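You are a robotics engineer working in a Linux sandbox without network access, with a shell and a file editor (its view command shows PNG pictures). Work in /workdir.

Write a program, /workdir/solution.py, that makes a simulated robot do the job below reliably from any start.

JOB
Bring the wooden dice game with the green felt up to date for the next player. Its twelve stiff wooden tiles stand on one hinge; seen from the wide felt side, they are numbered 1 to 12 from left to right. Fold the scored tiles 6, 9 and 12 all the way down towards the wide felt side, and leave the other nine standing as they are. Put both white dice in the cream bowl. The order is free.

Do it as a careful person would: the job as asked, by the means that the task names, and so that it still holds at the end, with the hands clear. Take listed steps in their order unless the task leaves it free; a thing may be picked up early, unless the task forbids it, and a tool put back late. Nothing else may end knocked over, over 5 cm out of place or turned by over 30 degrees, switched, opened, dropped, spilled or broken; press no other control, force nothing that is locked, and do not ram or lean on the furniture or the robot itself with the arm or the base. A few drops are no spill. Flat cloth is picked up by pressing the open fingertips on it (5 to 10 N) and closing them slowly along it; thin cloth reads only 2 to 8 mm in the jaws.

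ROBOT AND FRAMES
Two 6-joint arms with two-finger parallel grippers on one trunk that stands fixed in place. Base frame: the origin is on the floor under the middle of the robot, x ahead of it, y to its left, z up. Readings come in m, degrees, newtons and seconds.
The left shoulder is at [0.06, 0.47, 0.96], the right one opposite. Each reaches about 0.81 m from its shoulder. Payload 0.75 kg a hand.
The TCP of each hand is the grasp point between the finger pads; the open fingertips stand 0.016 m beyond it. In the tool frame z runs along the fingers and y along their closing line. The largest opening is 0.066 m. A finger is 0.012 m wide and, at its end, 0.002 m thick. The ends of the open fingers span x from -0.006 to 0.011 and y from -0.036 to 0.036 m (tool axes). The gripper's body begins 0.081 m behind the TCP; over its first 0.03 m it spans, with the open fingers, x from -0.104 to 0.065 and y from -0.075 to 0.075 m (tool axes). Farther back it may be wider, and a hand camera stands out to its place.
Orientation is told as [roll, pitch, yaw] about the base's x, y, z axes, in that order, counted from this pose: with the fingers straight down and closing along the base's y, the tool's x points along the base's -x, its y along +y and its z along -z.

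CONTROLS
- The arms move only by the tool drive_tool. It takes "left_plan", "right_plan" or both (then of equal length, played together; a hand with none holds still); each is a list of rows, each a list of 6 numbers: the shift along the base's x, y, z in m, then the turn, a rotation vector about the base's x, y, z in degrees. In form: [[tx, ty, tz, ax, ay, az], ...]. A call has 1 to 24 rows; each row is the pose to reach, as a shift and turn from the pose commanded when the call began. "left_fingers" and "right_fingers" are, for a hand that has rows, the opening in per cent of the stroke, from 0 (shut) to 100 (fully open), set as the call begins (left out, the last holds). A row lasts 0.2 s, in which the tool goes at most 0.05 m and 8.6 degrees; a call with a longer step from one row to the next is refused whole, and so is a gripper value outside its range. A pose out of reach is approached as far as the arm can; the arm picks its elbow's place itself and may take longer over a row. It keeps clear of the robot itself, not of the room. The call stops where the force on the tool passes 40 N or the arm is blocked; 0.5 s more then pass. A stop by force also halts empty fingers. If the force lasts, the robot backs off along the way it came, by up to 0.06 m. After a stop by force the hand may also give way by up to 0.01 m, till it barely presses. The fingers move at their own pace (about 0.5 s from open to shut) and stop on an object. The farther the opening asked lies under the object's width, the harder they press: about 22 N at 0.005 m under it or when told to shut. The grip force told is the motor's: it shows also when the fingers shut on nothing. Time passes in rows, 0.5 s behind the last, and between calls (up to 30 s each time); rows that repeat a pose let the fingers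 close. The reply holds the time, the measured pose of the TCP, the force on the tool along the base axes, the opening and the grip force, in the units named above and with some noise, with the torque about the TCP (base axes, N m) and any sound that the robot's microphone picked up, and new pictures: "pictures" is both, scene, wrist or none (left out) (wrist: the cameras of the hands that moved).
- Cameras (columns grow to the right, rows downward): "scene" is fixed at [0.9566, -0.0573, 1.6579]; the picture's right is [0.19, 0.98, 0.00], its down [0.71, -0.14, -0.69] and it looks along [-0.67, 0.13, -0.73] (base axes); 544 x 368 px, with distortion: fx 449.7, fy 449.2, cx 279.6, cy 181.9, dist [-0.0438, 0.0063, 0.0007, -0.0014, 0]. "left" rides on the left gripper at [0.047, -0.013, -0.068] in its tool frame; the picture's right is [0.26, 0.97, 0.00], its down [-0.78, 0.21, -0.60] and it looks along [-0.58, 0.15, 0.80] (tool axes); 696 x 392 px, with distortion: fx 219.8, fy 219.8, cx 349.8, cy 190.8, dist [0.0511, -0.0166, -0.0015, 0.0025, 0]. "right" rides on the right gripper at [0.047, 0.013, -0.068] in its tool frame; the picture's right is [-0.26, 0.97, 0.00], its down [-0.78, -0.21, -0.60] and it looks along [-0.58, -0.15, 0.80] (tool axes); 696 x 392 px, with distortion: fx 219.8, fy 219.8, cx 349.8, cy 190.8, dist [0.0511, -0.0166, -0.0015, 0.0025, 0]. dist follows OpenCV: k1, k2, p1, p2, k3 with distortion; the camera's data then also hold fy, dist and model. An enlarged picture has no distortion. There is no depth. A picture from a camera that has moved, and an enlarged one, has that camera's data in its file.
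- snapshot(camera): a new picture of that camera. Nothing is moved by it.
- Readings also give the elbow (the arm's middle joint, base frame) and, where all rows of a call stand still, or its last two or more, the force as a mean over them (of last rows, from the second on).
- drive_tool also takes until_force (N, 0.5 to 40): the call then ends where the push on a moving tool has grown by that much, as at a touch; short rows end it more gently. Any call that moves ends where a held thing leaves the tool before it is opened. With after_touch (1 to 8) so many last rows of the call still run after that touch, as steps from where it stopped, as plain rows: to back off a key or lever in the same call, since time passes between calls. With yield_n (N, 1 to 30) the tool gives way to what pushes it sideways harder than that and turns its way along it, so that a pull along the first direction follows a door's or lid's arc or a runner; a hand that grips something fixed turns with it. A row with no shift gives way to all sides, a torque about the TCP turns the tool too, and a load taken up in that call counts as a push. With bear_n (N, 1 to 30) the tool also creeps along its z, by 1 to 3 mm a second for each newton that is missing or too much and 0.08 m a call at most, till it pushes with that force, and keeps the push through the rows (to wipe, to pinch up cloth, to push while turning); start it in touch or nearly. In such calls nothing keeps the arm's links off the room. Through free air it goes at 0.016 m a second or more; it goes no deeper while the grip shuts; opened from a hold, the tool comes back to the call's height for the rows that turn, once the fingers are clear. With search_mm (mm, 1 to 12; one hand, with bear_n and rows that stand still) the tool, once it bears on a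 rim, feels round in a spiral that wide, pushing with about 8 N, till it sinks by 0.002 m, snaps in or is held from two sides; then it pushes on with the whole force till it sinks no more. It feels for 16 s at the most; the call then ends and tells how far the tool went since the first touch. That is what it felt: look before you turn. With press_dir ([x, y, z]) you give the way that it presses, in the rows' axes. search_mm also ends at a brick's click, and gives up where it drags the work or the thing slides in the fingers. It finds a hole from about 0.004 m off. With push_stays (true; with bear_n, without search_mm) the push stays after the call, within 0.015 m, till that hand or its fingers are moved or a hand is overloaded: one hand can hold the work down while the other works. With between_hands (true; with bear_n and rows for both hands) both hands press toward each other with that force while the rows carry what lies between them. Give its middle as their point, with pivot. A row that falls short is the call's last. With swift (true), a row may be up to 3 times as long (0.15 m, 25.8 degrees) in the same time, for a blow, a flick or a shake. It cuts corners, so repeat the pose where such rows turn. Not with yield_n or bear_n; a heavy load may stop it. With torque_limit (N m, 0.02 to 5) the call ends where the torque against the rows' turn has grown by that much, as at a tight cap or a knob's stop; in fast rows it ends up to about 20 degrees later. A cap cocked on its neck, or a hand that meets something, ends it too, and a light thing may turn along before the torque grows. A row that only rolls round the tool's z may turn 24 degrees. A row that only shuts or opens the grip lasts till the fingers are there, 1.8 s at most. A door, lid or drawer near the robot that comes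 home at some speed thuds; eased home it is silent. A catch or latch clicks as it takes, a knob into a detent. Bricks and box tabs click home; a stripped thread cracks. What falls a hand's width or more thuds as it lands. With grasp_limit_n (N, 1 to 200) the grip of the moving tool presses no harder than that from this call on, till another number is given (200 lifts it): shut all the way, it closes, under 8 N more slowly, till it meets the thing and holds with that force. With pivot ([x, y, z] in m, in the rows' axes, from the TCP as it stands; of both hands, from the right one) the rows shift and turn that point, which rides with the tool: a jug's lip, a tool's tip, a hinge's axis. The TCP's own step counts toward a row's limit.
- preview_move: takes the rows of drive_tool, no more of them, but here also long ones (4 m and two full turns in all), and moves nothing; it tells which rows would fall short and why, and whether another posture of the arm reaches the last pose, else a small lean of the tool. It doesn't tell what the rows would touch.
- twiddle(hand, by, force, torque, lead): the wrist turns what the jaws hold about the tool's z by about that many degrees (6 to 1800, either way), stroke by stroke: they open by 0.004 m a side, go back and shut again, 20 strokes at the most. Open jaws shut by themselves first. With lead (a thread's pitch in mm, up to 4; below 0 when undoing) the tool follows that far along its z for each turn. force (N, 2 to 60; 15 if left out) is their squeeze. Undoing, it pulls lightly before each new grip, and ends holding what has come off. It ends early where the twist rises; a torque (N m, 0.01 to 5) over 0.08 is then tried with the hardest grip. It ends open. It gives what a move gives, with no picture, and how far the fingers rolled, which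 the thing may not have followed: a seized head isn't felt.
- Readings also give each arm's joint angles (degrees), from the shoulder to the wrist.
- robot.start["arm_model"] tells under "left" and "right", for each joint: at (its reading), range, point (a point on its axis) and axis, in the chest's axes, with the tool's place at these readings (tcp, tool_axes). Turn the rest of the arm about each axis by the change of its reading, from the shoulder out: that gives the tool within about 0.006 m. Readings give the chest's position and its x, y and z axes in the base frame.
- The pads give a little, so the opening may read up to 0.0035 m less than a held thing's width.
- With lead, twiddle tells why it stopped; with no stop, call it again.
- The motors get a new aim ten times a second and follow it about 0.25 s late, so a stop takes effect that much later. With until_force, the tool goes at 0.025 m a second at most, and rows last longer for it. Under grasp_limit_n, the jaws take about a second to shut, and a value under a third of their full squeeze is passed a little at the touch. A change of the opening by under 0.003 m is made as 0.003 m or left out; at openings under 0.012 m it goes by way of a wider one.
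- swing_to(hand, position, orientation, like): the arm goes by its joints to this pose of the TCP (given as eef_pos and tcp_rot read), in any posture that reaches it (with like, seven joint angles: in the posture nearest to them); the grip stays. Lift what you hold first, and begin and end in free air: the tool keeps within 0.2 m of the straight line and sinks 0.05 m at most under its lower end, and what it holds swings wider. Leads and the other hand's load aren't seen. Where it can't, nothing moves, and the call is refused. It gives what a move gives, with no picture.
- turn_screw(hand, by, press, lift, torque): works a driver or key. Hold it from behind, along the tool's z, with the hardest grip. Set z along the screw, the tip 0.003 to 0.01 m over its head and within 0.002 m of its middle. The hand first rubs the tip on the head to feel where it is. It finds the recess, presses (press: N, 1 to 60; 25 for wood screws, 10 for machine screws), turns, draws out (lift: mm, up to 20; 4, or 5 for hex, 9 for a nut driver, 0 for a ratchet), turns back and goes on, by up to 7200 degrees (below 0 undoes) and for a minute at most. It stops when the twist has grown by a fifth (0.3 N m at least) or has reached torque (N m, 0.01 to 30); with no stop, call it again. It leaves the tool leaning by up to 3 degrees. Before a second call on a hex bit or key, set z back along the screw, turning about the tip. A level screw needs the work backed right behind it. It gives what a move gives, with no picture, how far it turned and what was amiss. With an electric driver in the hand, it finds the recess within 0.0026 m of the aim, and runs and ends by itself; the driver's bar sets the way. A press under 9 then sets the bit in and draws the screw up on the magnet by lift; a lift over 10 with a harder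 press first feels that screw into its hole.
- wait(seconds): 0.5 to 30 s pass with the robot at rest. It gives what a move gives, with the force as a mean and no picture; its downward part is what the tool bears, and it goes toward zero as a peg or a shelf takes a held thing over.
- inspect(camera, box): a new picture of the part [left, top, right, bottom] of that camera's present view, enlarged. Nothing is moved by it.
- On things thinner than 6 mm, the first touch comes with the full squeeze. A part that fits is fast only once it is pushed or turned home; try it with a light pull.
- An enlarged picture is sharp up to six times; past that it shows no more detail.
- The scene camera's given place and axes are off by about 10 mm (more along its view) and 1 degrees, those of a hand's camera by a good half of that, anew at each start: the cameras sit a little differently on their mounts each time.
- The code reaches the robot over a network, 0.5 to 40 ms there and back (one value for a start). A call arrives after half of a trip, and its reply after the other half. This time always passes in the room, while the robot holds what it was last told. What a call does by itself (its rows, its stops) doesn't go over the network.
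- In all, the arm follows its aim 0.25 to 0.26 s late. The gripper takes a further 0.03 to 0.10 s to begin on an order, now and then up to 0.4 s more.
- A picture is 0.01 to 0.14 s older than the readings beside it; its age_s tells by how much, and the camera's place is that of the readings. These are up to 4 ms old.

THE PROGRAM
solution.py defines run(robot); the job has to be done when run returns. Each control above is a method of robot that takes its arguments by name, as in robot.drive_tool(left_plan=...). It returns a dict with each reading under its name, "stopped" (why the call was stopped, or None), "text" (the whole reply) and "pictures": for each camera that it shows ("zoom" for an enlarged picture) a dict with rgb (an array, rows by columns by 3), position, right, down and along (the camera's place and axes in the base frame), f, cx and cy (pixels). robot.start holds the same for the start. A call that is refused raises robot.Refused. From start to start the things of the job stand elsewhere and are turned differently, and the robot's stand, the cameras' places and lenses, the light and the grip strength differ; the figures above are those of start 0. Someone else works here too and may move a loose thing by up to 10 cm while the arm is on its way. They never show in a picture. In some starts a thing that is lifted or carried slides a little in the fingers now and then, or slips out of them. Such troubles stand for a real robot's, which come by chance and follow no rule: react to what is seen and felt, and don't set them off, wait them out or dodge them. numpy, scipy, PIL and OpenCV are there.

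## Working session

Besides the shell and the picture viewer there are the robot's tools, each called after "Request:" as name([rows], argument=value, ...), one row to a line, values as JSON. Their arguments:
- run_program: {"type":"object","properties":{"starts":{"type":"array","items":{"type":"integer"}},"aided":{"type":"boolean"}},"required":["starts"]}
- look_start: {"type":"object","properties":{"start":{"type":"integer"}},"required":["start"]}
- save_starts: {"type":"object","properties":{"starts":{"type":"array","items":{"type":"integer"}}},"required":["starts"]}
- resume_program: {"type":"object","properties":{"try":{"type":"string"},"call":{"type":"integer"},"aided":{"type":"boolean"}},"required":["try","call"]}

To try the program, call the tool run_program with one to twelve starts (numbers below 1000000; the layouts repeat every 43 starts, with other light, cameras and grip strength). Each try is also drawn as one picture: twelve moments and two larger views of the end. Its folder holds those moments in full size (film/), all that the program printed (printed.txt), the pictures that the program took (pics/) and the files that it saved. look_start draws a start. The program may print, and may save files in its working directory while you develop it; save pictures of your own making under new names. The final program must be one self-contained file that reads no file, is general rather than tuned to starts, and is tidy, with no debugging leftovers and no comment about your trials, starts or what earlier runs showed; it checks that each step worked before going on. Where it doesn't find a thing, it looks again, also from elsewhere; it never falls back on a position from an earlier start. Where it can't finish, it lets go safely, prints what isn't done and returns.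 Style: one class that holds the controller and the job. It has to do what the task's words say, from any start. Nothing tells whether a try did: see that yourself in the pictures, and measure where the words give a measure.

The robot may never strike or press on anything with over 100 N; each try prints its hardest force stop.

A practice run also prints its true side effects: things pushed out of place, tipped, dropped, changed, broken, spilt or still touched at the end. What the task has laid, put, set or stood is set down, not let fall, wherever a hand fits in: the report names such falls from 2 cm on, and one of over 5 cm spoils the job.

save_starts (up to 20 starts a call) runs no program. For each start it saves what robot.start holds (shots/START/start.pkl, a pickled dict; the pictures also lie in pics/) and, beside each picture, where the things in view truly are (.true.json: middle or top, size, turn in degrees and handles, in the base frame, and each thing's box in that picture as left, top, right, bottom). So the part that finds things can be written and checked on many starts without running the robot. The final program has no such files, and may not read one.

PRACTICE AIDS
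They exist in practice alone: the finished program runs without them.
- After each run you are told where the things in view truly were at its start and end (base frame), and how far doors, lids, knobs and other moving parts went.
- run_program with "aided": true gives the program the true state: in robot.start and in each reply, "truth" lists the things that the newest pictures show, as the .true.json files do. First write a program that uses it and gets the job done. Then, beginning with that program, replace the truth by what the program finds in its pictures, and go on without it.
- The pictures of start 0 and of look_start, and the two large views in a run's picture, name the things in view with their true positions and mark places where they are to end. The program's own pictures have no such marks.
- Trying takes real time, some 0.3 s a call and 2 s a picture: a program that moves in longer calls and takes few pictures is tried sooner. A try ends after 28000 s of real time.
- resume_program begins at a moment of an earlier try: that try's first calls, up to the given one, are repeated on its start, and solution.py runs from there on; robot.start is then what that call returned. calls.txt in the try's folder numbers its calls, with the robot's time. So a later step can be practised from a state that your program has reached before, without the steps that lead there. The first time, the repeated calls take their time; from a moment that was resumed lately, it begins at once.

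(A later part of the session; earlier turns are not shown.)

Request:
run_program(starts=[25,2,20,1])

```text
start 25: the program ran to its end; ended at 183 s after 170 calls; force stops 0; side effects: none; picture: runs/016_start25/film.png
truly, at the start (base frame, m): number twelve tile middle [0.508, -0.09, 0.967], turned to -0.0 degrees (shut 0.0, open 120.0); number nine tile middle [0.508, -0.168, 0.967], turned to -0.0 degrees (shut 0.0, open 120.0); number six tile middle [0.508, -0.246, 0.967], turned to -0.0 degrees (shut 0.0, open 120.0); dice middle [0.425, -0.118, 0.928], turned -156.0 degrees; bowl middle [0.53, 0.18, 0.951], turned 0.0 degrees; dice middle [0.458, 0.051, 0.928], turned 21.0 degrees; number eight tile middle [0.508, -0.194, 0.967], turned to -0.0 degrees (shut 0.0, open 120.0); number seven tile middle [0.508, -0.22, 0.967], turned to -0.0 degrees (shut 0.0, open 120.0); number ten tile middle [0.508, -0.142, 0.967], turned to -0.0 degrees (shut 0.0, open 120.0); number five tile middle [0.508, -0.272, 0.967], turned to -0.0 degrees (shut 0.0, open 120.0); number eleven tile middle [0.508, -0.116, 0.967], turned to -0.0 degrees (shut 0.0, open 120.0); number four tile middle [0.508, -0.298, 0.967], turned to -0.0 degrees (shut 0.0, open 120.0); number three tile middle [0.508, -0.324, 0.967], turned to -0.0 degrees (shut 0.0, open 120.0); number two tile middle [0.508, -0.35, 0.967], turned to -0.0 degrees (shut 0.0, open 120.0); number one tile middle [0.508, -0.376, 0.967], turned to -0.0 degrees (shut 0.0, open 120.0); dice game middle [0.585, -0.233, 0.937], turned 90.0 degrees
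truly, at the end (base frame, m): number twelve tile middle [0.535, -0.09, 0.944], turned to 120.0 degrees (shut 0.0, open 120.0); number nine tile middle [0.535, -0.168, 0.944], turned to 120.0 degrees (shut 0.0, open 120.0); number six tile middle [0.535, -0.246, 0.944], turned to 120.0 degrees (shut 0.0, open 120.0); dice middle [0.543, 0.171, 0.935], turned -124.0 degrees; bowl middle [0.53, 0.18, 0.951], turned 0.0 degrees; dice middle [0.523, 0.186, 0.935], turned 59.0 degrees; number one tile middle [0.508, -0.376, 0.967], turned to -0.0 degrees (shut 0.0, open 120.0); number two tile middle [0.508, -0.35, 0.967], turned to -0.0 degrees (shut 0.0, open 120.0); number three tile middle [0.508, -0.324, 0.967], turned to -0.0 degrees (shut 0.0, open 120.0); number four tile middle [0.508, -0.298, 0.967], turned to -0.0 degrees (shut 0.0, open 120.0); number five tile middle [0.508, -0.272, 0.967], turned to -0.0 degrees (shut 0.0, open 120.0); number seven tile middle [0.508, -0.22, 0.967], turned to -0.0 degrees (shut 0.0, open 120.0); number eight tile middle [0.508, -0.194, 0.967], turned to -0.0 degrees (shut 0.0, open 120.0); number ten tile middle [0.508, -0.142, 0.967], turned to -0.0 degrees (shut 0.0, open 120.0); dice game middle [0.585, -0.233, 0.937], turned 90.0 degrees
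truly, parts that move: number twelve tile turns from 0 (shut) to 120 (open) degrees: -0 at the start, -0 to 120 on the way, 120 at the end; number nine tile turns from 0 (shut) to 120 (open) degrees: -0 at the start, -0 to 120 on the way, 120 at the end; number six tile turns from 0 (shut) to 120 (open) degrees: -0 at the start, -0 to 120 on the way, 120 at the end; number eight tile turns from 0 (shut) to 120 (open) degrees: -0 at the start, -0 to -0 on the way, -0 at the end; number seven tile turns from 0 (shut) to 120 (open) degrees: -0 at the start, -0 to -0 on the way, -0 at the end; number ten tile turns from 0 (shut) to 120 (open) degrees: -0 at the start, -0 to -0 on the way, -0 at the end; number five tile turns from 0 (shut) to 120 (open) degrees: -0 at the start, -0 to -0 on the way, -0 at the end; number eleven tile turns from 0 (shut) to 120 (open) degrees: -0 at the start, -0 to -0 on the way, -0 at the end
Done.

start 2: the program ran to its end; ended at 204 s after 173 calls; force stops 0; side effects: none; picture: runs/016_start2/film.png
truly, at the start (base frame, m): number twelve tile middle [0.487, -0.14, 0.967], turned to -0.0 degrees (shut 0.0, open 120.0); number nine tile middle [0.487, -0.218, 0.967], turned to -0.0 degrees (shut 0.0, open 120.0); number six tile middle [0.487, -0.296, 0.967], turned to -0.0 degrees (shut 0.0, open 120.0); dice middle [0.386, 0.036, 0.928], turned -167.0 degrees; bowl middle [0.584, -0.003, 0.951], turned -128.0 degrees; dice middle [0.542, 0.175, 0.928], turned 165.0 degrees; number eight tile middle [0.487, -0.244, 0.967], turned to -0.0 degrees (shut 0.0, open 120.0); number seven tile middle [0.487, -0.27, 0.967], turned to -0.0 degrees (shut 0.0, open 120.0); number ten tile middle [0.487, -0.192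, 0.967], turned to -0.0 degrees (shut 0.0, open 120.0); number eleven tile middle [0.487, -0.166, 0.967], turned to -0.0 degrees (shut 0.0, open 120.0); number five tile middle [0.487, -0.322, 0.967], turned to -0.0 degrees (shut 0.0, open 120.0); number four tile middle [0.487, -0.348, 0.967], turned to -0.0 degrees (shut 0.0, open 120.0); number three tile middle [0.487, -0.374, 0.967], turned to -0.0 degrees (shut 0.0, open 120.0); number two tile middle [0.487, -0.4, 0.967], turned to -0.0 degrees (shut 0.0, open 120.0); number one tile middle [0.487, -0.426, 0.967], turned to -0.0 degrees (shut 0.0, open 120.0); dice game middle [0.564, -0.283, 0.937], turned 90.0 degrees
truly, at the end (base frame, m): number twelve tile middle [0.514, -0.14, 0.944], turned to 120.0 degrees (shut 0.0, open 120.0); number nine tile middle [0.514, -0.218, 0.944], turned to 120.0 degrees (shut 0.0, open 120.0); number six tile middle [0.514, -0.296, 0.944], turned to 120.0 degrees (shut 0.0, open 120.0); dice middle [0.566, 0.014, 0.935], turned -139.0 degrees; bowl middle [0.572, 0.005, 0.951], turned -128.0 degrees; dice middle [0.58, -0.004, 0.935], turned 134.0 degrees; number one tile middle [0.487, -0.426, 0.967], turned to -0.0 degrees (shut 0.0, open 120.0); number two tile middle [0.487, -0.4, 0.967], turned to -0.0 degrees (shut 0.0, open 120.0); number three tile middle [0.487, -0.374, 0.967], turned to -0.0 degrees (shut 0.0, open 120.0); number four tile middle [0.487, -0.348, 0.967], turned to -0.0 degrees (shut 0.0, open 120.0); number five tile middle [0.487, -0.322, 0.967], turned to -0.0 degrees (shut 0.0, open 120.0); number seven tile middle [0.487, -0.27, 0.967], turned to -0.0 degrees (shut 0.0, open 120.0); number eight tile middle [0.487, -0.244, 0.967], turned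 to -0.0 degrees (shut 0.0, open 120.0); number ten tile middle [0.487, -0.192, 0.967], turned to -0.0 degrees (shut 0.0, open 120.0); dice game middle [0.564, -0.283, 0.937], turned 90.0 degrees; number eleven tile middle [0.487, -0.166, 0.967], turned to -0.0 degrees (shut 0.0, open 120.0)
truly, parts that move: number twelve tile turns from 0 (shut) to 120 (open) degrees: -0 at the start, -0 to 120 on the way, 120 at the end; number nine tile turns from 0 (shut) to 120 (open) degrees: -0 at the start, -0 to 120 on the way, 120 at the end; number six tile turns from 0 (shut) to 120 (open) degrees: -0 at the start, -0 to 120 on the way, 120 at the end; number eight tile turns from 0 (shut) to 120 (open) degrees: -0 at the start, -0 to -0 on the way, -0 at the end; number seven tile turns from 0 (shut) to 120 (open) degrees: -0 at the start, -0 to -0 on the way, -0 at the end; number ten tile turns from 0 (shut) to 120 (open) degrees: -0 at the start, -0 to -0 on the way, -0 at the end; number eleven tile turns from 0 (shut) to 120 (open) degrees: -0 at the start, -0 to -0 on the way, -0 at the end; number five tile turns from 0 (shut) to 120 (open) degrees: -0 at the start, -0 to -0 on the way, -0 at the end
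Done.

start 20: the program ran to its end; ended at 211 s after 177 calls; force stops 0; side effects: none; picture: runs/016_start20/film.png
truly, at the start (base frame, m): number twelve tile middle [0.48, -0.09, 0.967], turned to -0.0 degrees (shut 0.0, open 120.0); number nine tile middle [0.48, -0.168, 0.967], turned to -0.0 degrees (shut 0.0, open 120.0); number six tile middle [0.48, -0.246, 0.967], turned to -0.0 degrees (shut 0.0, open 120.0); dice middle [0.314, -0.005, 0.928], turned 61.0 degrees; bowl middle [0.601, 0.047, 0.951], turned 145.0 degrees; dice middle [0.295, 0.142, 0.928], turned -114.0 degrees; number seven tile middle [0.48, -0.22, 0.967], turned to -0.0 degrees (shut 0.0, open 120.0); number eight tile middle [0.48, -0.194, 0.967], turned to -0.0 degrees (shut 0.0, open 120.0); number five tile middle [0.48, -0.272, 0.967], turned to -0.0 degrees (shut 0.0, open 120.0); number four tile middle [0.48, -0.298, 0.967], turned to -0.0 degrees (shut 0.0, open 120.0); number ten tile middle [0.48, -0.142, 0.967], turned to -0.0 degrees (shut 0.0, open 120.0); number three tile middle [0.48, -0.324, 0.967], turned to -0.0 degrees (shut 0.0, open 120.0); number eleven tile middle [0.48, -0.116, 0.967], turned to -0.0 degrees (shut 0.0, open 120.0); number two tile middle [0.48, -0.35, 0.967], turned to -0.0 degrees (shut 0.0, open 120.0); number one tile middle [0.48, -0.376, 0.967], turned to -0.0 degrees (shut 0.0, open 120.0); dice game middle [0.557, -0.233, 0.937], turned 90.0 degrees
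truly, at the end (base frame, m): number twelve tile middle [0.507, -0.09, 0.944], turned to 120.0 degrees (shut 0.0, open 120.0); number nine tile middle [0.507, -0.168, 0.944], turned to 120.0 degrees (shut 0.0, open 120.0); number six tile middle [0.507, -0.246, 0.944], turned to 120.0 degrees (shut 0.0, open 120.0); dice middle [0.613, 0.035, 0.935], turned 52.0 degrees; bowl middle [0.6, 0.047, 0.951], turned 145.0 degrees; dice middle [0.589, 0.043, 0.935], turned -104.0 degrees; number one tile middle [0.48, -0.376, 0.967], turned to -0.0 degrees (shut 0.0, open 120.0); number two tile middle [0.48, -0.35, 0.967], turned to -0.0 degrees (shut 0.0, open 120.0); number three tile middle [0.48, -0.324, 0.967], turned to -0.0 degrees (shut 0.0, open 120.0); number four tile middle [0.48, -0.298, 0.967], turned to -0.0 degrees (shut 0.0, open 120.0); number five tile middle [0.48, -0.272, 0.967], turned to -0.0 degrees (shut 0.0, open 120.0); number seven tile middle [0.48, -0.22, 0.967], turned to -0.0 degrees (shut 0.0, open 120.0); number eight tile middle [0.48, -0.194, 0.967], turned to -0.0 degrees (shut 0.0, open 120.0); dice game middle [0.557, -0.233, 0.937], turned 90.0 degrees; number ten tile middle [0.48, -0.142, 0.967], turned to -0.0 degrees (shut 0.0, open 120.0); number eleven tile middle [0.48, -0.116, 0.967], turned to -0.0 degrees (shut 0.0, open 120.0)
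truly, parts that move: number twelve tile turns from 0 (shut) to 120 (open) degrees: -0 at the start, -0 to 120 on the way, 120 at the end; number nine tile turns from 0 (shut) to 120 (open) degrees: -0 at the start, -0 to 120 on the way, 120 at the end; number six tile turns from 0 (shut) to 120 (open) degrees: -0 at the start, -0 to 120 on the way, 120 at the end; number seven tile turns from 0 (shut) to 120 (open) degrees: -0 at the start, -0 to -0 on the way, -0 at the end; number eight tile turns from 0 (shut) to 120 (open) degrees: -0 at the start, -0 to -0 on the way, -0 at the end; number five tile turns from 0 (shut) to 120 (open) degrees: -0 at the start, -0 to -0 on the way, -0 at the end; number four tile turns from 0 (shut) to 120 (open) degrees: -0 at the start, -0 to -0 on the way, -0 at the end; number ten tile turns from 0 (shut) to 120 (open) degrees: -0 at the start, -0 to -0 on the way, -0 at the end
Done.

start 1: the program ran to its end; ended at 160 s after 163 calls; force stops 0; side effects: none; picture: runs/016_start1/film.png
truly, at the start (base frame, m): number twelve tile middle [0.423, -0.233, 0.967], turned to -0.0 degrees (shut 0.0, open 120.0); number nine tile middle [0.423, -0.311, 0.967], turned to -0.0 degrees (shut 0.0, open 120.0); number six tile middle [0.423, -0.389, 0.967], turned to -0.0 degrees (shut 0.0, open 120.0); dice middle [0.34, -0.194, 0.928], turned -157.0 degrees; bowl middle [0.473, -0.038, 0.951], turned -159.0 degrees; dice middle [0.32, 0.046, 0.928], turned -120.0 degrees; number ten tile middle [0.423, -0.285, 0.967], turned to -0.0 degrees (shut 0.0, open 120.0); number eight tile middle [0.423, -0.337, 0.967], turned to -0.0 degrees (shut 0.0, open 120.0); number eleven tile middle [0.423,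 -0.259, 0.967], turned to -0.0 degrees (shut 0.0, open 120.0); number seven tile middle [0.423, -0.363, 0.967], turned to -0.0 degrees (shut 0.0, open 120.0); number five tile middle [0.423, -0.415, 0.967], turned to -0.0 degrees (shut 0.0, open 120.0); number four tile middle [0.423, -0.441, 0.967], turned to -0.0 degrees (shut 0.0, open 120.0); number three tile middle [0.423, -0.467, 0.967], turned to -0.0 degrees (shut 0.0, open 120.0); number two tile middle [0.423, -0.493, 0.967], turned to -0.0 degrees (shut 0.0, open 120.0); number one tile middle [0.423, -0.519, 0.967], turned to -0.0 degrees (shut 0.0, open 120.0); dice game middle [0.5, -0.376, 0.937], turned 90.0 degrees
truly, at the end (base frame, m): number twelve tile middle [0.45, -0.233, 0.944], turned to 120.0 degrees (shut 0.0, open 120.0); number nine tile middle [0.45, -0.311, 0.944], turned to 120.0 degrees (shut 0.0, open 120.0); number six tile middle [0.45, -0.389, 0.944], turned to 120.0 degrees (shut 0.0, open 120.0); dice middle [0.48, -0.03, 0.935], turned -136.0 degrees; bowl middle [0.473, -0.038, 0.951], turned -159.0 degrees; dice middle [0.462, -0.05, 0.935], turned -139.0 degrees; number three tile middle [0.423, -0.467, 0.967], turned to -0.0 degrees (shut 0.0, open 120.0); number two tile middle [0.423, -0.493, 0.967], turned to -0.0 degrees (shut 0.0, open 120.0); number four tile middle [0.423, -0.441, 0.967], turned to -0.0 degrees (shut 0.0, open 120.0); number one tile middle [0.423, -0.519, 0.967], turned to -0.0 degrees (shut 0.0, open 120.0); number five tile middle [0.423, -0.415, 0.967], turned to -0.0 degrees (shut 0.0, open 120.0); number seven tile middle [0.423, -0.363, 0.967], turned to -0.0 degrees (shut 0.0, open 120.0); number eight tile middle [0.423, -0.337, 0.967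], turned to -0.0 degrees (shut 0.0, open 120.0); number ten tile middle [0.423, -0.285, 0.967], turned to -0.0 degrees (shut 0.0, open 120.0); number eleven tile middle [0.423, -0.259, 0.967], turned to -0.0 degrees (shut 0.0, open 120.0); dice game middle [0.5, -0.376, 0.937], turned 90.0 degrees
truly, parts that move: number twelve tile turns from 0 (shut) to 120 (open) degrees: -0 at the start, -0 to 120 on the way, 120 at the end; number nine tile turns from 0 (shut) to 120 (open) degrees: -0 at the start, -0 to 120 on the way, 120 at the end; number six tile turns from 0 (shut) to 120 (open) degrees: -0 at the start, -0 to 120 on the way, 120 at the end; number ten tile turns from 0 (shut) to 120 (open) degrees: -0 at the start, -0 to -0 on the way, -0 at the end; number eight tile turns from 0 (shut) to 120 (open) degrees: -0 at the start, -0 to -0 on the way, -0 at the end; number eleven tile turns from 0 (shut) to 120 (open) degrees: -0 at the start, -0 to -0 on the way, -0 at the end; number seven tile turns from 0 (shut) to 120 (open) degrees: -0 at the start, -0 to -0 on the way, -0 at the end; number five tile turns from 0 (shut) to 120 (open) degrees: -0 at the start, -0 to -0 on the way, -0 at the end
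Done.
```

```bash
cd /workdir && cp core.py core_v3.py && ls && wc -l core.py
```

```text
__pycache__
an1.py
body.py
calls.py
core.py
core_v1.py
core_v2.py
core_v3.py
dev.py
ed.py
fing.py
fing2.py
game.py
kin.py
m_scene0.png
m_scene1.png
m_scene2.png
mk.sh
mounts.pkl
ob.py
offl.py
og.py
om.py
ov.py
pics
plans.py
plans2.py
plans3.py
play.pkl
play.py
play2.py
play3.py
play4.py
play5.py
play6.py
pv.py
py
runs
rv.py
shots
slack.py
sm.py
solution.py
start0
summ.py
ta.py
tail.py
tb.py
tb2.py
tr.py
v1.png
v2.png
vis.py
x1.py
x2.py
1234 core.py
```

```bash
cd /workdir && sed -n 1,420p core.py
```

```text
"""Fold tiles 6, 9 and 12 of the dice game and put both dice in the bowl.

Things are found by fitting their known shapes to the edges in the pictures.
Each hand camera is first calibrated on its own fingers, so that a thing is
measured from the fingertip itself, and the fingertip is then steered there on
the arm's readings. Lengths are in metres, angles in radians unless named.
"""
from types import SimpleNamespace

import cv2
import numpy as np
from scipy.ndimage import map_coordinates, maximum_filter
from scipy.spatial import ConvexHull
from scipy.spatial.transform import Rotation

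SCORED = (12, 9, 6)
DICE = 2
HANDS = ("left", "right")
SIDE = {"left": 1, "right": -1}
UP = np.array([0.0, 0.0, 1.0])
CUBE = 2.0 * np.array(list(np.ndindex(2, 2, 2))) - 1

# The hand, in the tool frame.
STRAIGHT_DOWN = np.diag([-1.0, 1.0, -1.0])
TIP = np.array([0.002, 0.0, 0.016])
STROKE = 0.066
# How far a joint's command must reverse before the joint follows it fully, and
# how fast that play is taken up; the shoulder's grows with the arm's reach.
JOINT_PLAY = np.radians([0.3, 1.25, 0.0, 1.0, 0.2, 0.55, 0.2])
PLAY_PER_METRE = np.radians([0.0, 2.1, 0.0, 0.0, 0.0, 0.0, 0.0])
PLAY_RATE = np.array([1.0, 6.5, 0.0, 2.3, 1.0, 1.2, 1.0])
CAMERA_PLACE = {hand: np.array([0.0475, -0.0125 * s, -0.0675]) for hand, s in SIDE.items()}
CAMERA_AXES = {
    hand: Rotation.from_matrix([[0.2561 * s, -0.7759, -0.5765],
                                [0.9666, 0.2056 * s, 0.1527 * s],
                                [-0.0007, -0.5964, 0.8027]]).as_matrix()
    for hand, s in SIDE.items()}

# The game. Its origin lies under its middle, x runs from the hinge across the
# wide felt and y from tile 1 to tile 12.
GAME_HALF = np.array([0.11, 0.17])
FELT_HALF = np.array([0.0955, 0.156])
FELT_HEIGHT = 0.0075
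WALL_OFFSET, WALL_HEIGHT, WALL_ROUND = 0.0081, 0.030, 0.005
HINGE = np.array([-0.070, 0.0, 0.028])
TILE_PITCH = 0.026
TILE_LOW = np.array([-0.0046, -0.0115, -0.0047])
TILE_HIGH = np.array([0.0046, 0.0115, 0.0434])
TILE_LEAN_DEG, TOPPLE_DEG, FOLDED_DEG, TILE_PLAY_DEG = 20.0, 64.0, 120.0, 10.0
# The fingertip's ways round the hinge (x, z). The fingers widen toward the hand,
# so they only dip their very tip between the neighbours; a tile that is pushed
# well over usually drops the rest of the way, else it is pressed down.
FOLD_PATH = ((-0.046, 0.037), (-0.037, 0.035), (-0.027, 0.0335), (-0.009, 0.0335), (0.010, 0.0335),
             (0.022, 0.029), (0.030, 0.022))
PRESS_PATH = ((0.030, 0.050), (0.034, 0.022), (0.039, 0.008), (0.040, -0.002))
RAISE_PATH = ((0.050, 0.032), (0.036, 0.029), (0.018, 0.032), (0.0, 0.034))
OVER_TILE = ((-0.010, 0.095), (-0.010, 0.062))

DIE_HALF, DIE_ROUND = 0.008, 0.0025
BOWL_RADIUS, BOWL_HEIGHT = 0.069, 0.061
# The bowl's inner wall (radius, height).
BOWL_WALL = np.array([[0.0, 0.007], [0.026, 0.007], [0.040, 0.016], [0.051, 0.027],
                      [0.058, 0.039], [0.063, 0.051], [0.068, 0.061]])

COUNTER_GUESS = 0.92
TRAVEL_HEIGHT = 0.115
PICK_OPENING, RELEASE_OPENING = 0.044, 0.028
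GRASP_DEPTH = 0.0045
# How far over the bowl's floor a die may be let go; the larger ones are for a bowl that is barely in reach.
RELEASE_HEIGHTS = (0.005, 0.008, 0.012, 0.016, 0.022, 0.03, 0.04)
# The part of the counter that is searched, as a grid.
CELL = 0.002
GRID = np.stack(np.meshgrid(np.arange(0.20, 0.86, CELL), np.arange(-0.80, 0.70, CELL),
                            indexing="ij"), -1)


# ---------------------------------------------------------------- geometry

def turn(vector):
    return Rotation.from_rotvec(vector).as_matrix()


def turn_of(matrix):
    return Rotation.from_matrix(matrix).as_rotvec()


def unit(vectors):
    return vectors / (np.linalg.norm(vectors, axis=-1, keepdims=True) + 1e-12)


def flat(angle):
    return np.stack([np.cos(angle), np.sin(angle), np.zeros_like(angle)], -1)


def bearing(vector):
    return np.arctan2(vector[1], vector[0])


def apart(a, b):
    """The horizontal distance between two points."""
    return np.linalg.norm((a - b)[..., :2], axis=-1)


def leaning(heading, tilt_deg, toward):
    """The tool with its camera facing `heading` and its tip swung out `toward` a bearing."""
    return turn(np.radians(tilt_deg) * flat(toward - np.pi / 2)) @ turn(heading * UP) @ STRAIGHT_DOWN


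def kinematics(model, angles):
    """The TCP, the tool's axes and their Jacobian at given joint angles."""
    rot, shift, axes, points = np.eye(3), np.zeros(3), [], []
    for axis, point, angle in zip(unit(np.array(model["axis"])), model["point"], angles - np.radians(model["at"])):
        axes.append(rot @ axis)
        points.append(rot @ point + shift)
        rot = rot @ turn(angle * axis)
        shift = points[-1] - rot @ point
    tcp = rot @ model["tcp"] + shift
    return tcp, rot @ np.transpose(model["tool_axes"]), np.hstack([np.cross(axes, tcp - points), axes]).T


def joint_angles(model, tcp, rot, angles):
    """The joint angles, near the given ones, that bring the tool to a pose."""
    for _ in range(5):
        place, axes, jacobian = kinematics(model, angles)
        miss = np.r_[tcp - place, turn_of(rot @ axes.T)]
        angles = angles + np.linalg.solve(jacobian.T @ jacobian + 1e-4 * np.eye(len(angles)), jacobian.T @ miss)
    return angles


def stretch(angles):
    """A measure that is 1 with the elbow at right angles and grows as the arm straightens."""
    return 1 / np.sin(np.clip(angles[3], 0.25, np.pi / 2))


def box_distance(points, low, high):
    beyond = np.maximum(low - points, points - high)
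    return np.linalg.norm(np.maximum(beyond, 0), axis=-1) + np.minimum(beyond.max(-1), 0)


def tile_frame(number, angle_deg):
    """The hinge point and the axes of a tile, in the game's frame."""
    return (HINGE + [0, (number - 6.5) * TILE_PITCH, 0],
            turn([0, np.radians(angle_deg - TILE_LEAN_DEG), 0]))


def finger_hulls(opening):
    """The corners of the convex parts of both fingers: a wedge and a bulge each."""
    wedge = [[x, y, 0.017] for x in (-0.002, 0.0105) for y in (-0.001, 0.002)]
    wedge += [[x, y, -0.035] for x in (-0.020, 0.021) for y in (-0.001, 0.023)]
    bulge = [[x, y, z] for x in (-0.020, 0.021) for y, z in
             ((0, -0.028), (0.021, -0.028), (0.029, -0.036), (0.031, -0.045), (0.031, -0.06), (0, -0.06))]
    return [(np.array(part) + [0, opening / 2, 0]) * [1, side, 1]
            for side in (-1, 1) for part in (wedge, bulge)]


def wedge_distance(points):
    """How far points, measured from TIP in the tool's axes, are from the shut fingers."""
    x, y, z = np.moveaxis(points, -1, 0)
    faces = ((np.abs(y) - 0.0015, 0.475), (-x - 0.003, 0.38), (x - 0.0075, 0.32))
    return np.max([z] + [(beyond + slope * z) / np.hypot(1, slope) for beyond, slope in faces], axis=0)


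def hand_points(hand, opening):
    """Points on the hand's surface above the fingertips, measured from TIP."""
    points = []
    for wedge, bulge in np.array(finger_hulls(opening), dtype=object).reshape(2, 2):
        points += [wedge[:4] + share * (wedge[4:] - wedge[:4]) for share in np.linspace(0.25, 1, 6)]
        points += [bulge, bulge[[3, 9]] - 0.03 * UP]
    block = np.array([[x, y, z] for x in (-1, 0, 1) for y in (-1, 0, 1) for z in (-1, 0, 1)])
    points.append(CAMERA_PLACE[hand] + [0.005, 0, -0.007] + block * 0.012)
    points.append([[x, y, -0.081] for x in (-0.035, 0, 0.035) for y in np.linspace(-0.075, 0.075, 7)])
    points.append([[x, y, -0.081] for x in (-0.104, -0.07) for y in (-0.025, 0, 0.025)])
    return np.vstack(points) - TIP


# ---------------------------------------------------------------- pictures

def project(view, points):
    local = (points - view.pos) @ view.rot
    x, y = np.moveaxis(local[..., :2] / np.maximum(local[..., 2:], 1e-4), -1, 0)
    k1, k2, p1, p2, k3 = view.dist
    r = np.minimum(x * x + y * y, 3.6)
    gain = 1 + r * (k1 + r * (k2 + r * k3))
    return view.centre + view.focal * np.stack([x * gain + 2 * p1 * x * y + p2 * (r + 2 * x * x),
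                                                y * gain + 2 * p2 * x * y + p1 * (r + 2 * y * y)], -1)


def rays(view, pixels):
    lens = np.array([[view.focal[0], 0, view.centre[0]], [0, view.focal[1], view.centre[1]], [0, 0, 1]])
    plane = cv2.undistortPoints(np.array(pixels, float).reshape(-1, 1, 2), lens, view.dist)[:, 0]
    return np.c_[plane, np.ones(len(plane))] @ view.rot.T


def on_plane(view, pixels, height):
    directions = rays(view, pixels)
    return view.pos + directions * (height - view.pos[2]) / np.minimum(directions[:, 2:], -1e-6)


def in_sight(view, points):
    """Which points lie in the picture and not behind the fingers."""
    pixels = project(view, points)
    inside = ((pixels > 3) & (pixels < np.array(view.hidden.shape[::-1]) - 4)).all(-1)
    index = np.where(inside[..., None], pixels, 0).astype(int)
    return inside & ((points - view.pos) @ view.rot[:, 2] > 0.015) & ~view.hidden[index[..., 1], index[..., 0]]


def pixels_per_metre(view, point):
    return view.focal[0] / max((point - view.pos) @ view.rot[:, 2], 0.02)


def sample(image, pixels):
    return map_coordinates(image, [pixels[..., 1], pixels[..., 0]], order=1, mode="nearest")


def edge_normals(view, points, tangents, toward=None):
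    """Unit normals of edges in the picture, on the side that `toward` points to."""
    pixels = project(view, points)
    normals = unit((project(view, points + 1e-4 * tangents) - pixels)[:, ::-1] * [1, -1])
    if toward is not None:
        normals *= np.sign(((project(view, points + 1e-4 * toward) - pixels) * normals).sum(1))[:, None]
    return normals


def find_steps(image, pixels, normals, radius):
    """Where the image rises most along each normal, and by how much."""
    along = np.arange(-radius - 1.5, radius + 1.51, 0.5)
    values = sample(image, pixels[:, None] + along[:, None] * normals[:, None])
    rise = (values[:, 4:] + values[:, 3:-1] - values[:, 1:-3] - values[:, :-4]) / 2
    along = along[2:-2]
    best = 1 + np.argmax((rise * (1 - 0.5 * (along / (radius + 0.5)) ** 2))[:, 1:-1], 1)
    before, peak, after = (rise[np.arange(len(best)), best + k] for k in (-1, 0, 1))
    between = (before - after) / np.minimum(before - 2 * peak + after, -1e-9)
    return along[best] + 0.25 * np.clip(between, -1, 1), peak


def best_shift(view, edges, shifts, gap):
    """The shift that puts a group of edges on the most contrast, and that contrast."""
    points, normals, image, least = edges
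    pixels = project(view, points + shifts[:, None])
    contrast = sample(image, pixels + gap * normals) - sample(image, pixels - gap * normals)
    score = np.clip(contrast, -3 * least, 3 * least).sum(1)
    return shifts[np.argmax(score)], score.max()


def fit_edges(view, origin, rot, outline, radii, spread, pivot=None):
    """Fit a shape's place to the picture's edges.

    `outline(view, origin, rot)` gives groups of (points, normals, image, least
    rise). The unknowns, with their prior `spread`, are the shape's shift (3),
    its turn about the vertical (1) and the camera's turn about `pivot` (3).
    """
    pivot = view.pivot if pivot is None else pivot
    weight = 1 / np.array(spread, float) ** 2

    def placed(x):
        return pivot + turn(x[4:]) @ (origin + x[:3] - pivot), turn(x[4:]) @ turn(x[3] * UP) @ rot

    x = np.zeros(7)
    good = np.zeros(0, bool)
    for radius in radii:
        at, axes = placed(x)
        groups = []
        for points, normals, image, least in outline(view, at, axes):
            pixels = project(view, points)
            offset, rise = find_steps(image, pixels, normals, radius)
            groups.append(((points - at) @ axes, normals, pixels + offset[:, None] * normals, rise > least))
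        local, normals, targets, clear = (np.concatenate(part) for part in zip(*groups))

        def misses(x):
            at, axes = placed(x)
            return ((project(view, at + local @ axes.T) - targets) * normals).sum(1)

        scale = max(0.7, radius / 4)
        for _ in range(3):
            miss = misses(x)
            slope = np.stack([(misses(x + 1e-6 * e) - miss) / 1e-6 for e in np.eye(7)], 1)
            trust = clear / (scale ** 2 + miss ** 2) / 4
            x = x - np.linalg.solve(slope.T @ (trust[:, None] * slope) + np.diag(weight),
                                    slope.T @ (trust * miss) + weight * x)
        good = clear & (np.abs(misses(x)) < radius / 2)
    return SimpleNamespace(origin=origin + x[:3], rot=turn(x[3] * UP) @ rot, skew=x[4:], seen=placed(x),
                           count=int(good.sum()), share=good.sum() / max(len(good), 1))


def from_above(view, image, height):
    """An image resampled on the search grid at a height; NaN where it isn't seen."""
    points = np.dstack([GRID, np.full(GRID.shape[:2], height)])
    return np.where(in_sight(view, points), sample(image, project(view, points)), np.nan).astype(np.float32)


def pale_spots(view, height, inner, outer, least):
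    """Places that are paler at radius `inner` than at `outer` nearly all round, best first."""
    plan = from_above(view, view.blue, height)
    seen = np.isfinite(plan)
    plan = np.where(seen, cv2.blur(np.nan_to_num(plan), (3, 3))
                    / np.maximum(cv2.blur(seen.astype(np.float32), (3, 3)), 0.1), np.nan)
    pad = int(outer / CELL) + 1
    padded = np.pad(plan, pad, constant_values=np.nan)

    def shifted(offset):
        i, j = np.round(offset[:2] / CELL).astype(int) + pad
        return padded[i:i + plan.shape[0], j:j + plan.shape[1]]

    contrast = np.sort([shifted(inner * way) - shifted(outer * way)
                        for way in flat(np.arange(20) * np.pi / 10)], axis=0)
    ways = np.isfinite(contrast).sum(0)
    score = np.where(ways >= 8, np.take_along_axis(contrast, ways[None] // 6, 0)[0] * ways / 20, 0)
    score = cv2.GaussianBlur(score.astype(np.float32), (0, 0), 0.8)
    peaks = np.argwhere((score == maximum_filter(score, 11)) & (score > least) & (apart(GRID, view.pos[:2]) < view.reach))
    return [np.r_[GRID[i, j], height] for i, j in sorted(peaks, key=lambda p: -score[p[0], p[1]])]


# ---------------------------------------------------------------- outlines

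def finger_outline(opening):
    """The three straight silhouette edges of each open fingertip."""
    lines = (([0.0094, 0.0002, 0.0161], [0.205, 0.422, -1], [1, 0.3, 1], np.linspace(0.002, 0.028, 14)),
             ([0.0094, 0.0002, 0.0161], [-1, 0, 0], [0, -1, 0.3], np.linspace(0.0015, 0.009, 6)),
             ([-0.0009, 0.0002, 0.0161], [-0.33, 0.085, -1], [-0.3, -1, 0], np.linspace(0.002, 0.034, 14)))
    table = np.array([np.array([np.add(start, np.multiply(way, step)) + [0, opening / 2, 0], way, out])
                      * [1, side, 1] for side in (-1, 1) for start, way, out, steps in lines for step in steps])

    def outline(view, origin, rot):
        points, tangents, outward = np.moveaxis(table @ rot.T, 1, 0)
        points = points + origin
        return [(points, edge_normals(view, points, tangents, outward), view.light, 0.15)]
    return outline


def die_outline(view, origin, rot):
    ball = unit(np.array([p for p in np.ndindex(4, 4, 4) if any(p)], float))
    cloud = np.vstack([(DIE_HALF - DIE_ROUND + DIE_ROUND * ball) * corner for corner in CUBE]) @ rot.T + origin
    hull = cv2.convexHull(project(view, cloud).astype(np.float32), returnPoints=False)[:, 0]
    ring = cloud[np.r_[hull, hull[0]]]
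    length = np.r_[0, np.cumsum(np.linalg.norm(np.diff(project(view, ring), axis=0), axis=1))]
    steps = np.linspace(0, length[-1], 72, endpoint=False)
    points = np.stack([np.interp(steps, length, axis) for axis in ring.T], 1)
    normals = edge_normals(view, points, np.roll(points, 1, 0) - np.roll(points, -1, 0), origin - points)
    seen = in_sight(view, points)
    return [(points[seen], normals[seen], view.white, 0.03)]


def rim_outline(view, origin, rot):
    spokes = flat(np.linspace(0, 2 * np.pi, 120, endpoint=False)) @ rot.T
    points = origin + BOWL_HEIGHT * rot[:, 2] + BOWL_RADIUS * spokes
    normals = edge_normals(view, points, np.cross(rot[:, 2], spokes), -spokes)
    seen = in_sight(view, points)
    return [(points[seen], normals[seen], view.blue, 0.04)]


def hits_box(eye, directions, low, high):
    first, second = (low - eye) / (directions + 1e-12), (high - eye) / (directions + 1e-12)
    return np.maximum(np.minimum(first, second).max(-1), 0) < np.maximum(first, second).min(-1)


def hits_tile(eye, directions, number, angle_deg):
    hinge, axes = tile_frame(number, angle_deg)
    return hits_box((eye - hinge) @ axes, directions @ axes, TILE_LOW, TILE_HIGH)


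def meets_felt(eye, directions, angles):
    """Which rays, in the game's frame, reach the felt past the walls and the given tiles."""
    spot = eye + directions * (FELT_HEIGHT - eye[2]) / np.minimum(directions[:, 2:], -1e-6)
    felt = (np.abs(spot[:, :2]) < FELT_HALF).all(1)
    for k in (0, 1):
        across, down = unit(directions[:, [k, 2]]).T
        for side in (-1, 1):
            wall = side * (FELT_HALF[k] + WALL_OFFSET)
            felt &= side * ((eye[k] - wall) * down + (WALL_HEIGHT - eye[2]) * across) > WALL_ROUND
    for number, angle in angles.items():
        felt[felt] = ~hits_tile(eye, directions[felt], number, angle)
    return felt


def game_outline(angles, with_gaps):
    """The borders of the felt as it is seen, and the gaps between the tiles' tops."""
    def outline(view, origin, rot):
        eye = (view.pos - origin) @ rot
        borders, gaps = [], []
        for k, side in ((0, -1), (0, 1), (1, -1), (1, 1)):
            across, along = np.eye(3)[k], np.eye(3)[1 - k]
            crest = side * (FELT_HALF[k] + WALL_OFFSET) * across + WALL_HEIGHT * UP
            sight = unit((crest - eye) * (across + UP))
            crest = crest + side * WALL_ROUND * (sight[2] * across - sight[k] * UP)
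            for start in (side * FELT_HALF[k] * across + FELT_HEIGHT * UP, crest):
                borders += [(start + step * along, along)
                            for step in np.linspace(-1, 1, 70 - 24 * k) * (FELT_HALF[1 - k] - 0.006)]
        for number, angle in angles.items():
            hinge, axes = tile_frame(number, angle)
            front, side_way, up = axes.T
            half, width, length = TILE_HIGH
            for edge in (half * front + length * up, -half * front + length * up, half * front + TILE_LOW[2] * up):
                borders += [(hinge + edge + step * side_way, side_way) for step in np.linspace(-0.008, 0.008, 4)]
            for side in (-1, 1):
                flank = hinge + side * width * side_way
                if angle > 45:
                    borders += [(flank + face * half * front + step * up, up)
                                for face in (-1, 1) for step in np.linspace(0.012, 0.039, 4)]
                else:
                    gaps += [(flank + (length - 0.0003) * up + step * front, front, -side * side_way)
                             for step in (-0.002, 0, 0.002)]

        points, tangents = np.moveaxis(np.array(borders) @ rot.T, 1, 0)
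        seen = in_sight(view, points + origin)
        points, tangents = points[seen] + origin, tangents[seen]
        if not len(points):
            return [(points, np.zeros((0, 2)), view.green, 0.1)]
        pixels, normals = project(view, points), edge_normals(view, points, tangents)
        a, b, c, d = (meets_felt(eye, rays(view, pixels + step * normals) @ rot, angles)
                      for step in (-2, -0.3, 0.3, 2))
        border = (a == b) & (c == d) & (a != d)
        groups = [(points[border], (normals * np.where(d, 1, -1)[:, None])[border], view.green, 0.1)]
        if with_gaps and gaps:
            points, tangents, inward = np.moveaxis(np.array(gaps) @ rot.T, 1, 0)
            points = points + origin
            normals = edge_normals(view, points, tangents, inward)
            width = ((project(view, points + TILE_PITCH * inward) - project(view, points)) * normals).sum(1)
            seen = in_sight(view, points) & (width > 12)
            groups.append((points[seen], normals[seen], view.light, 0.08))
        return groups
```

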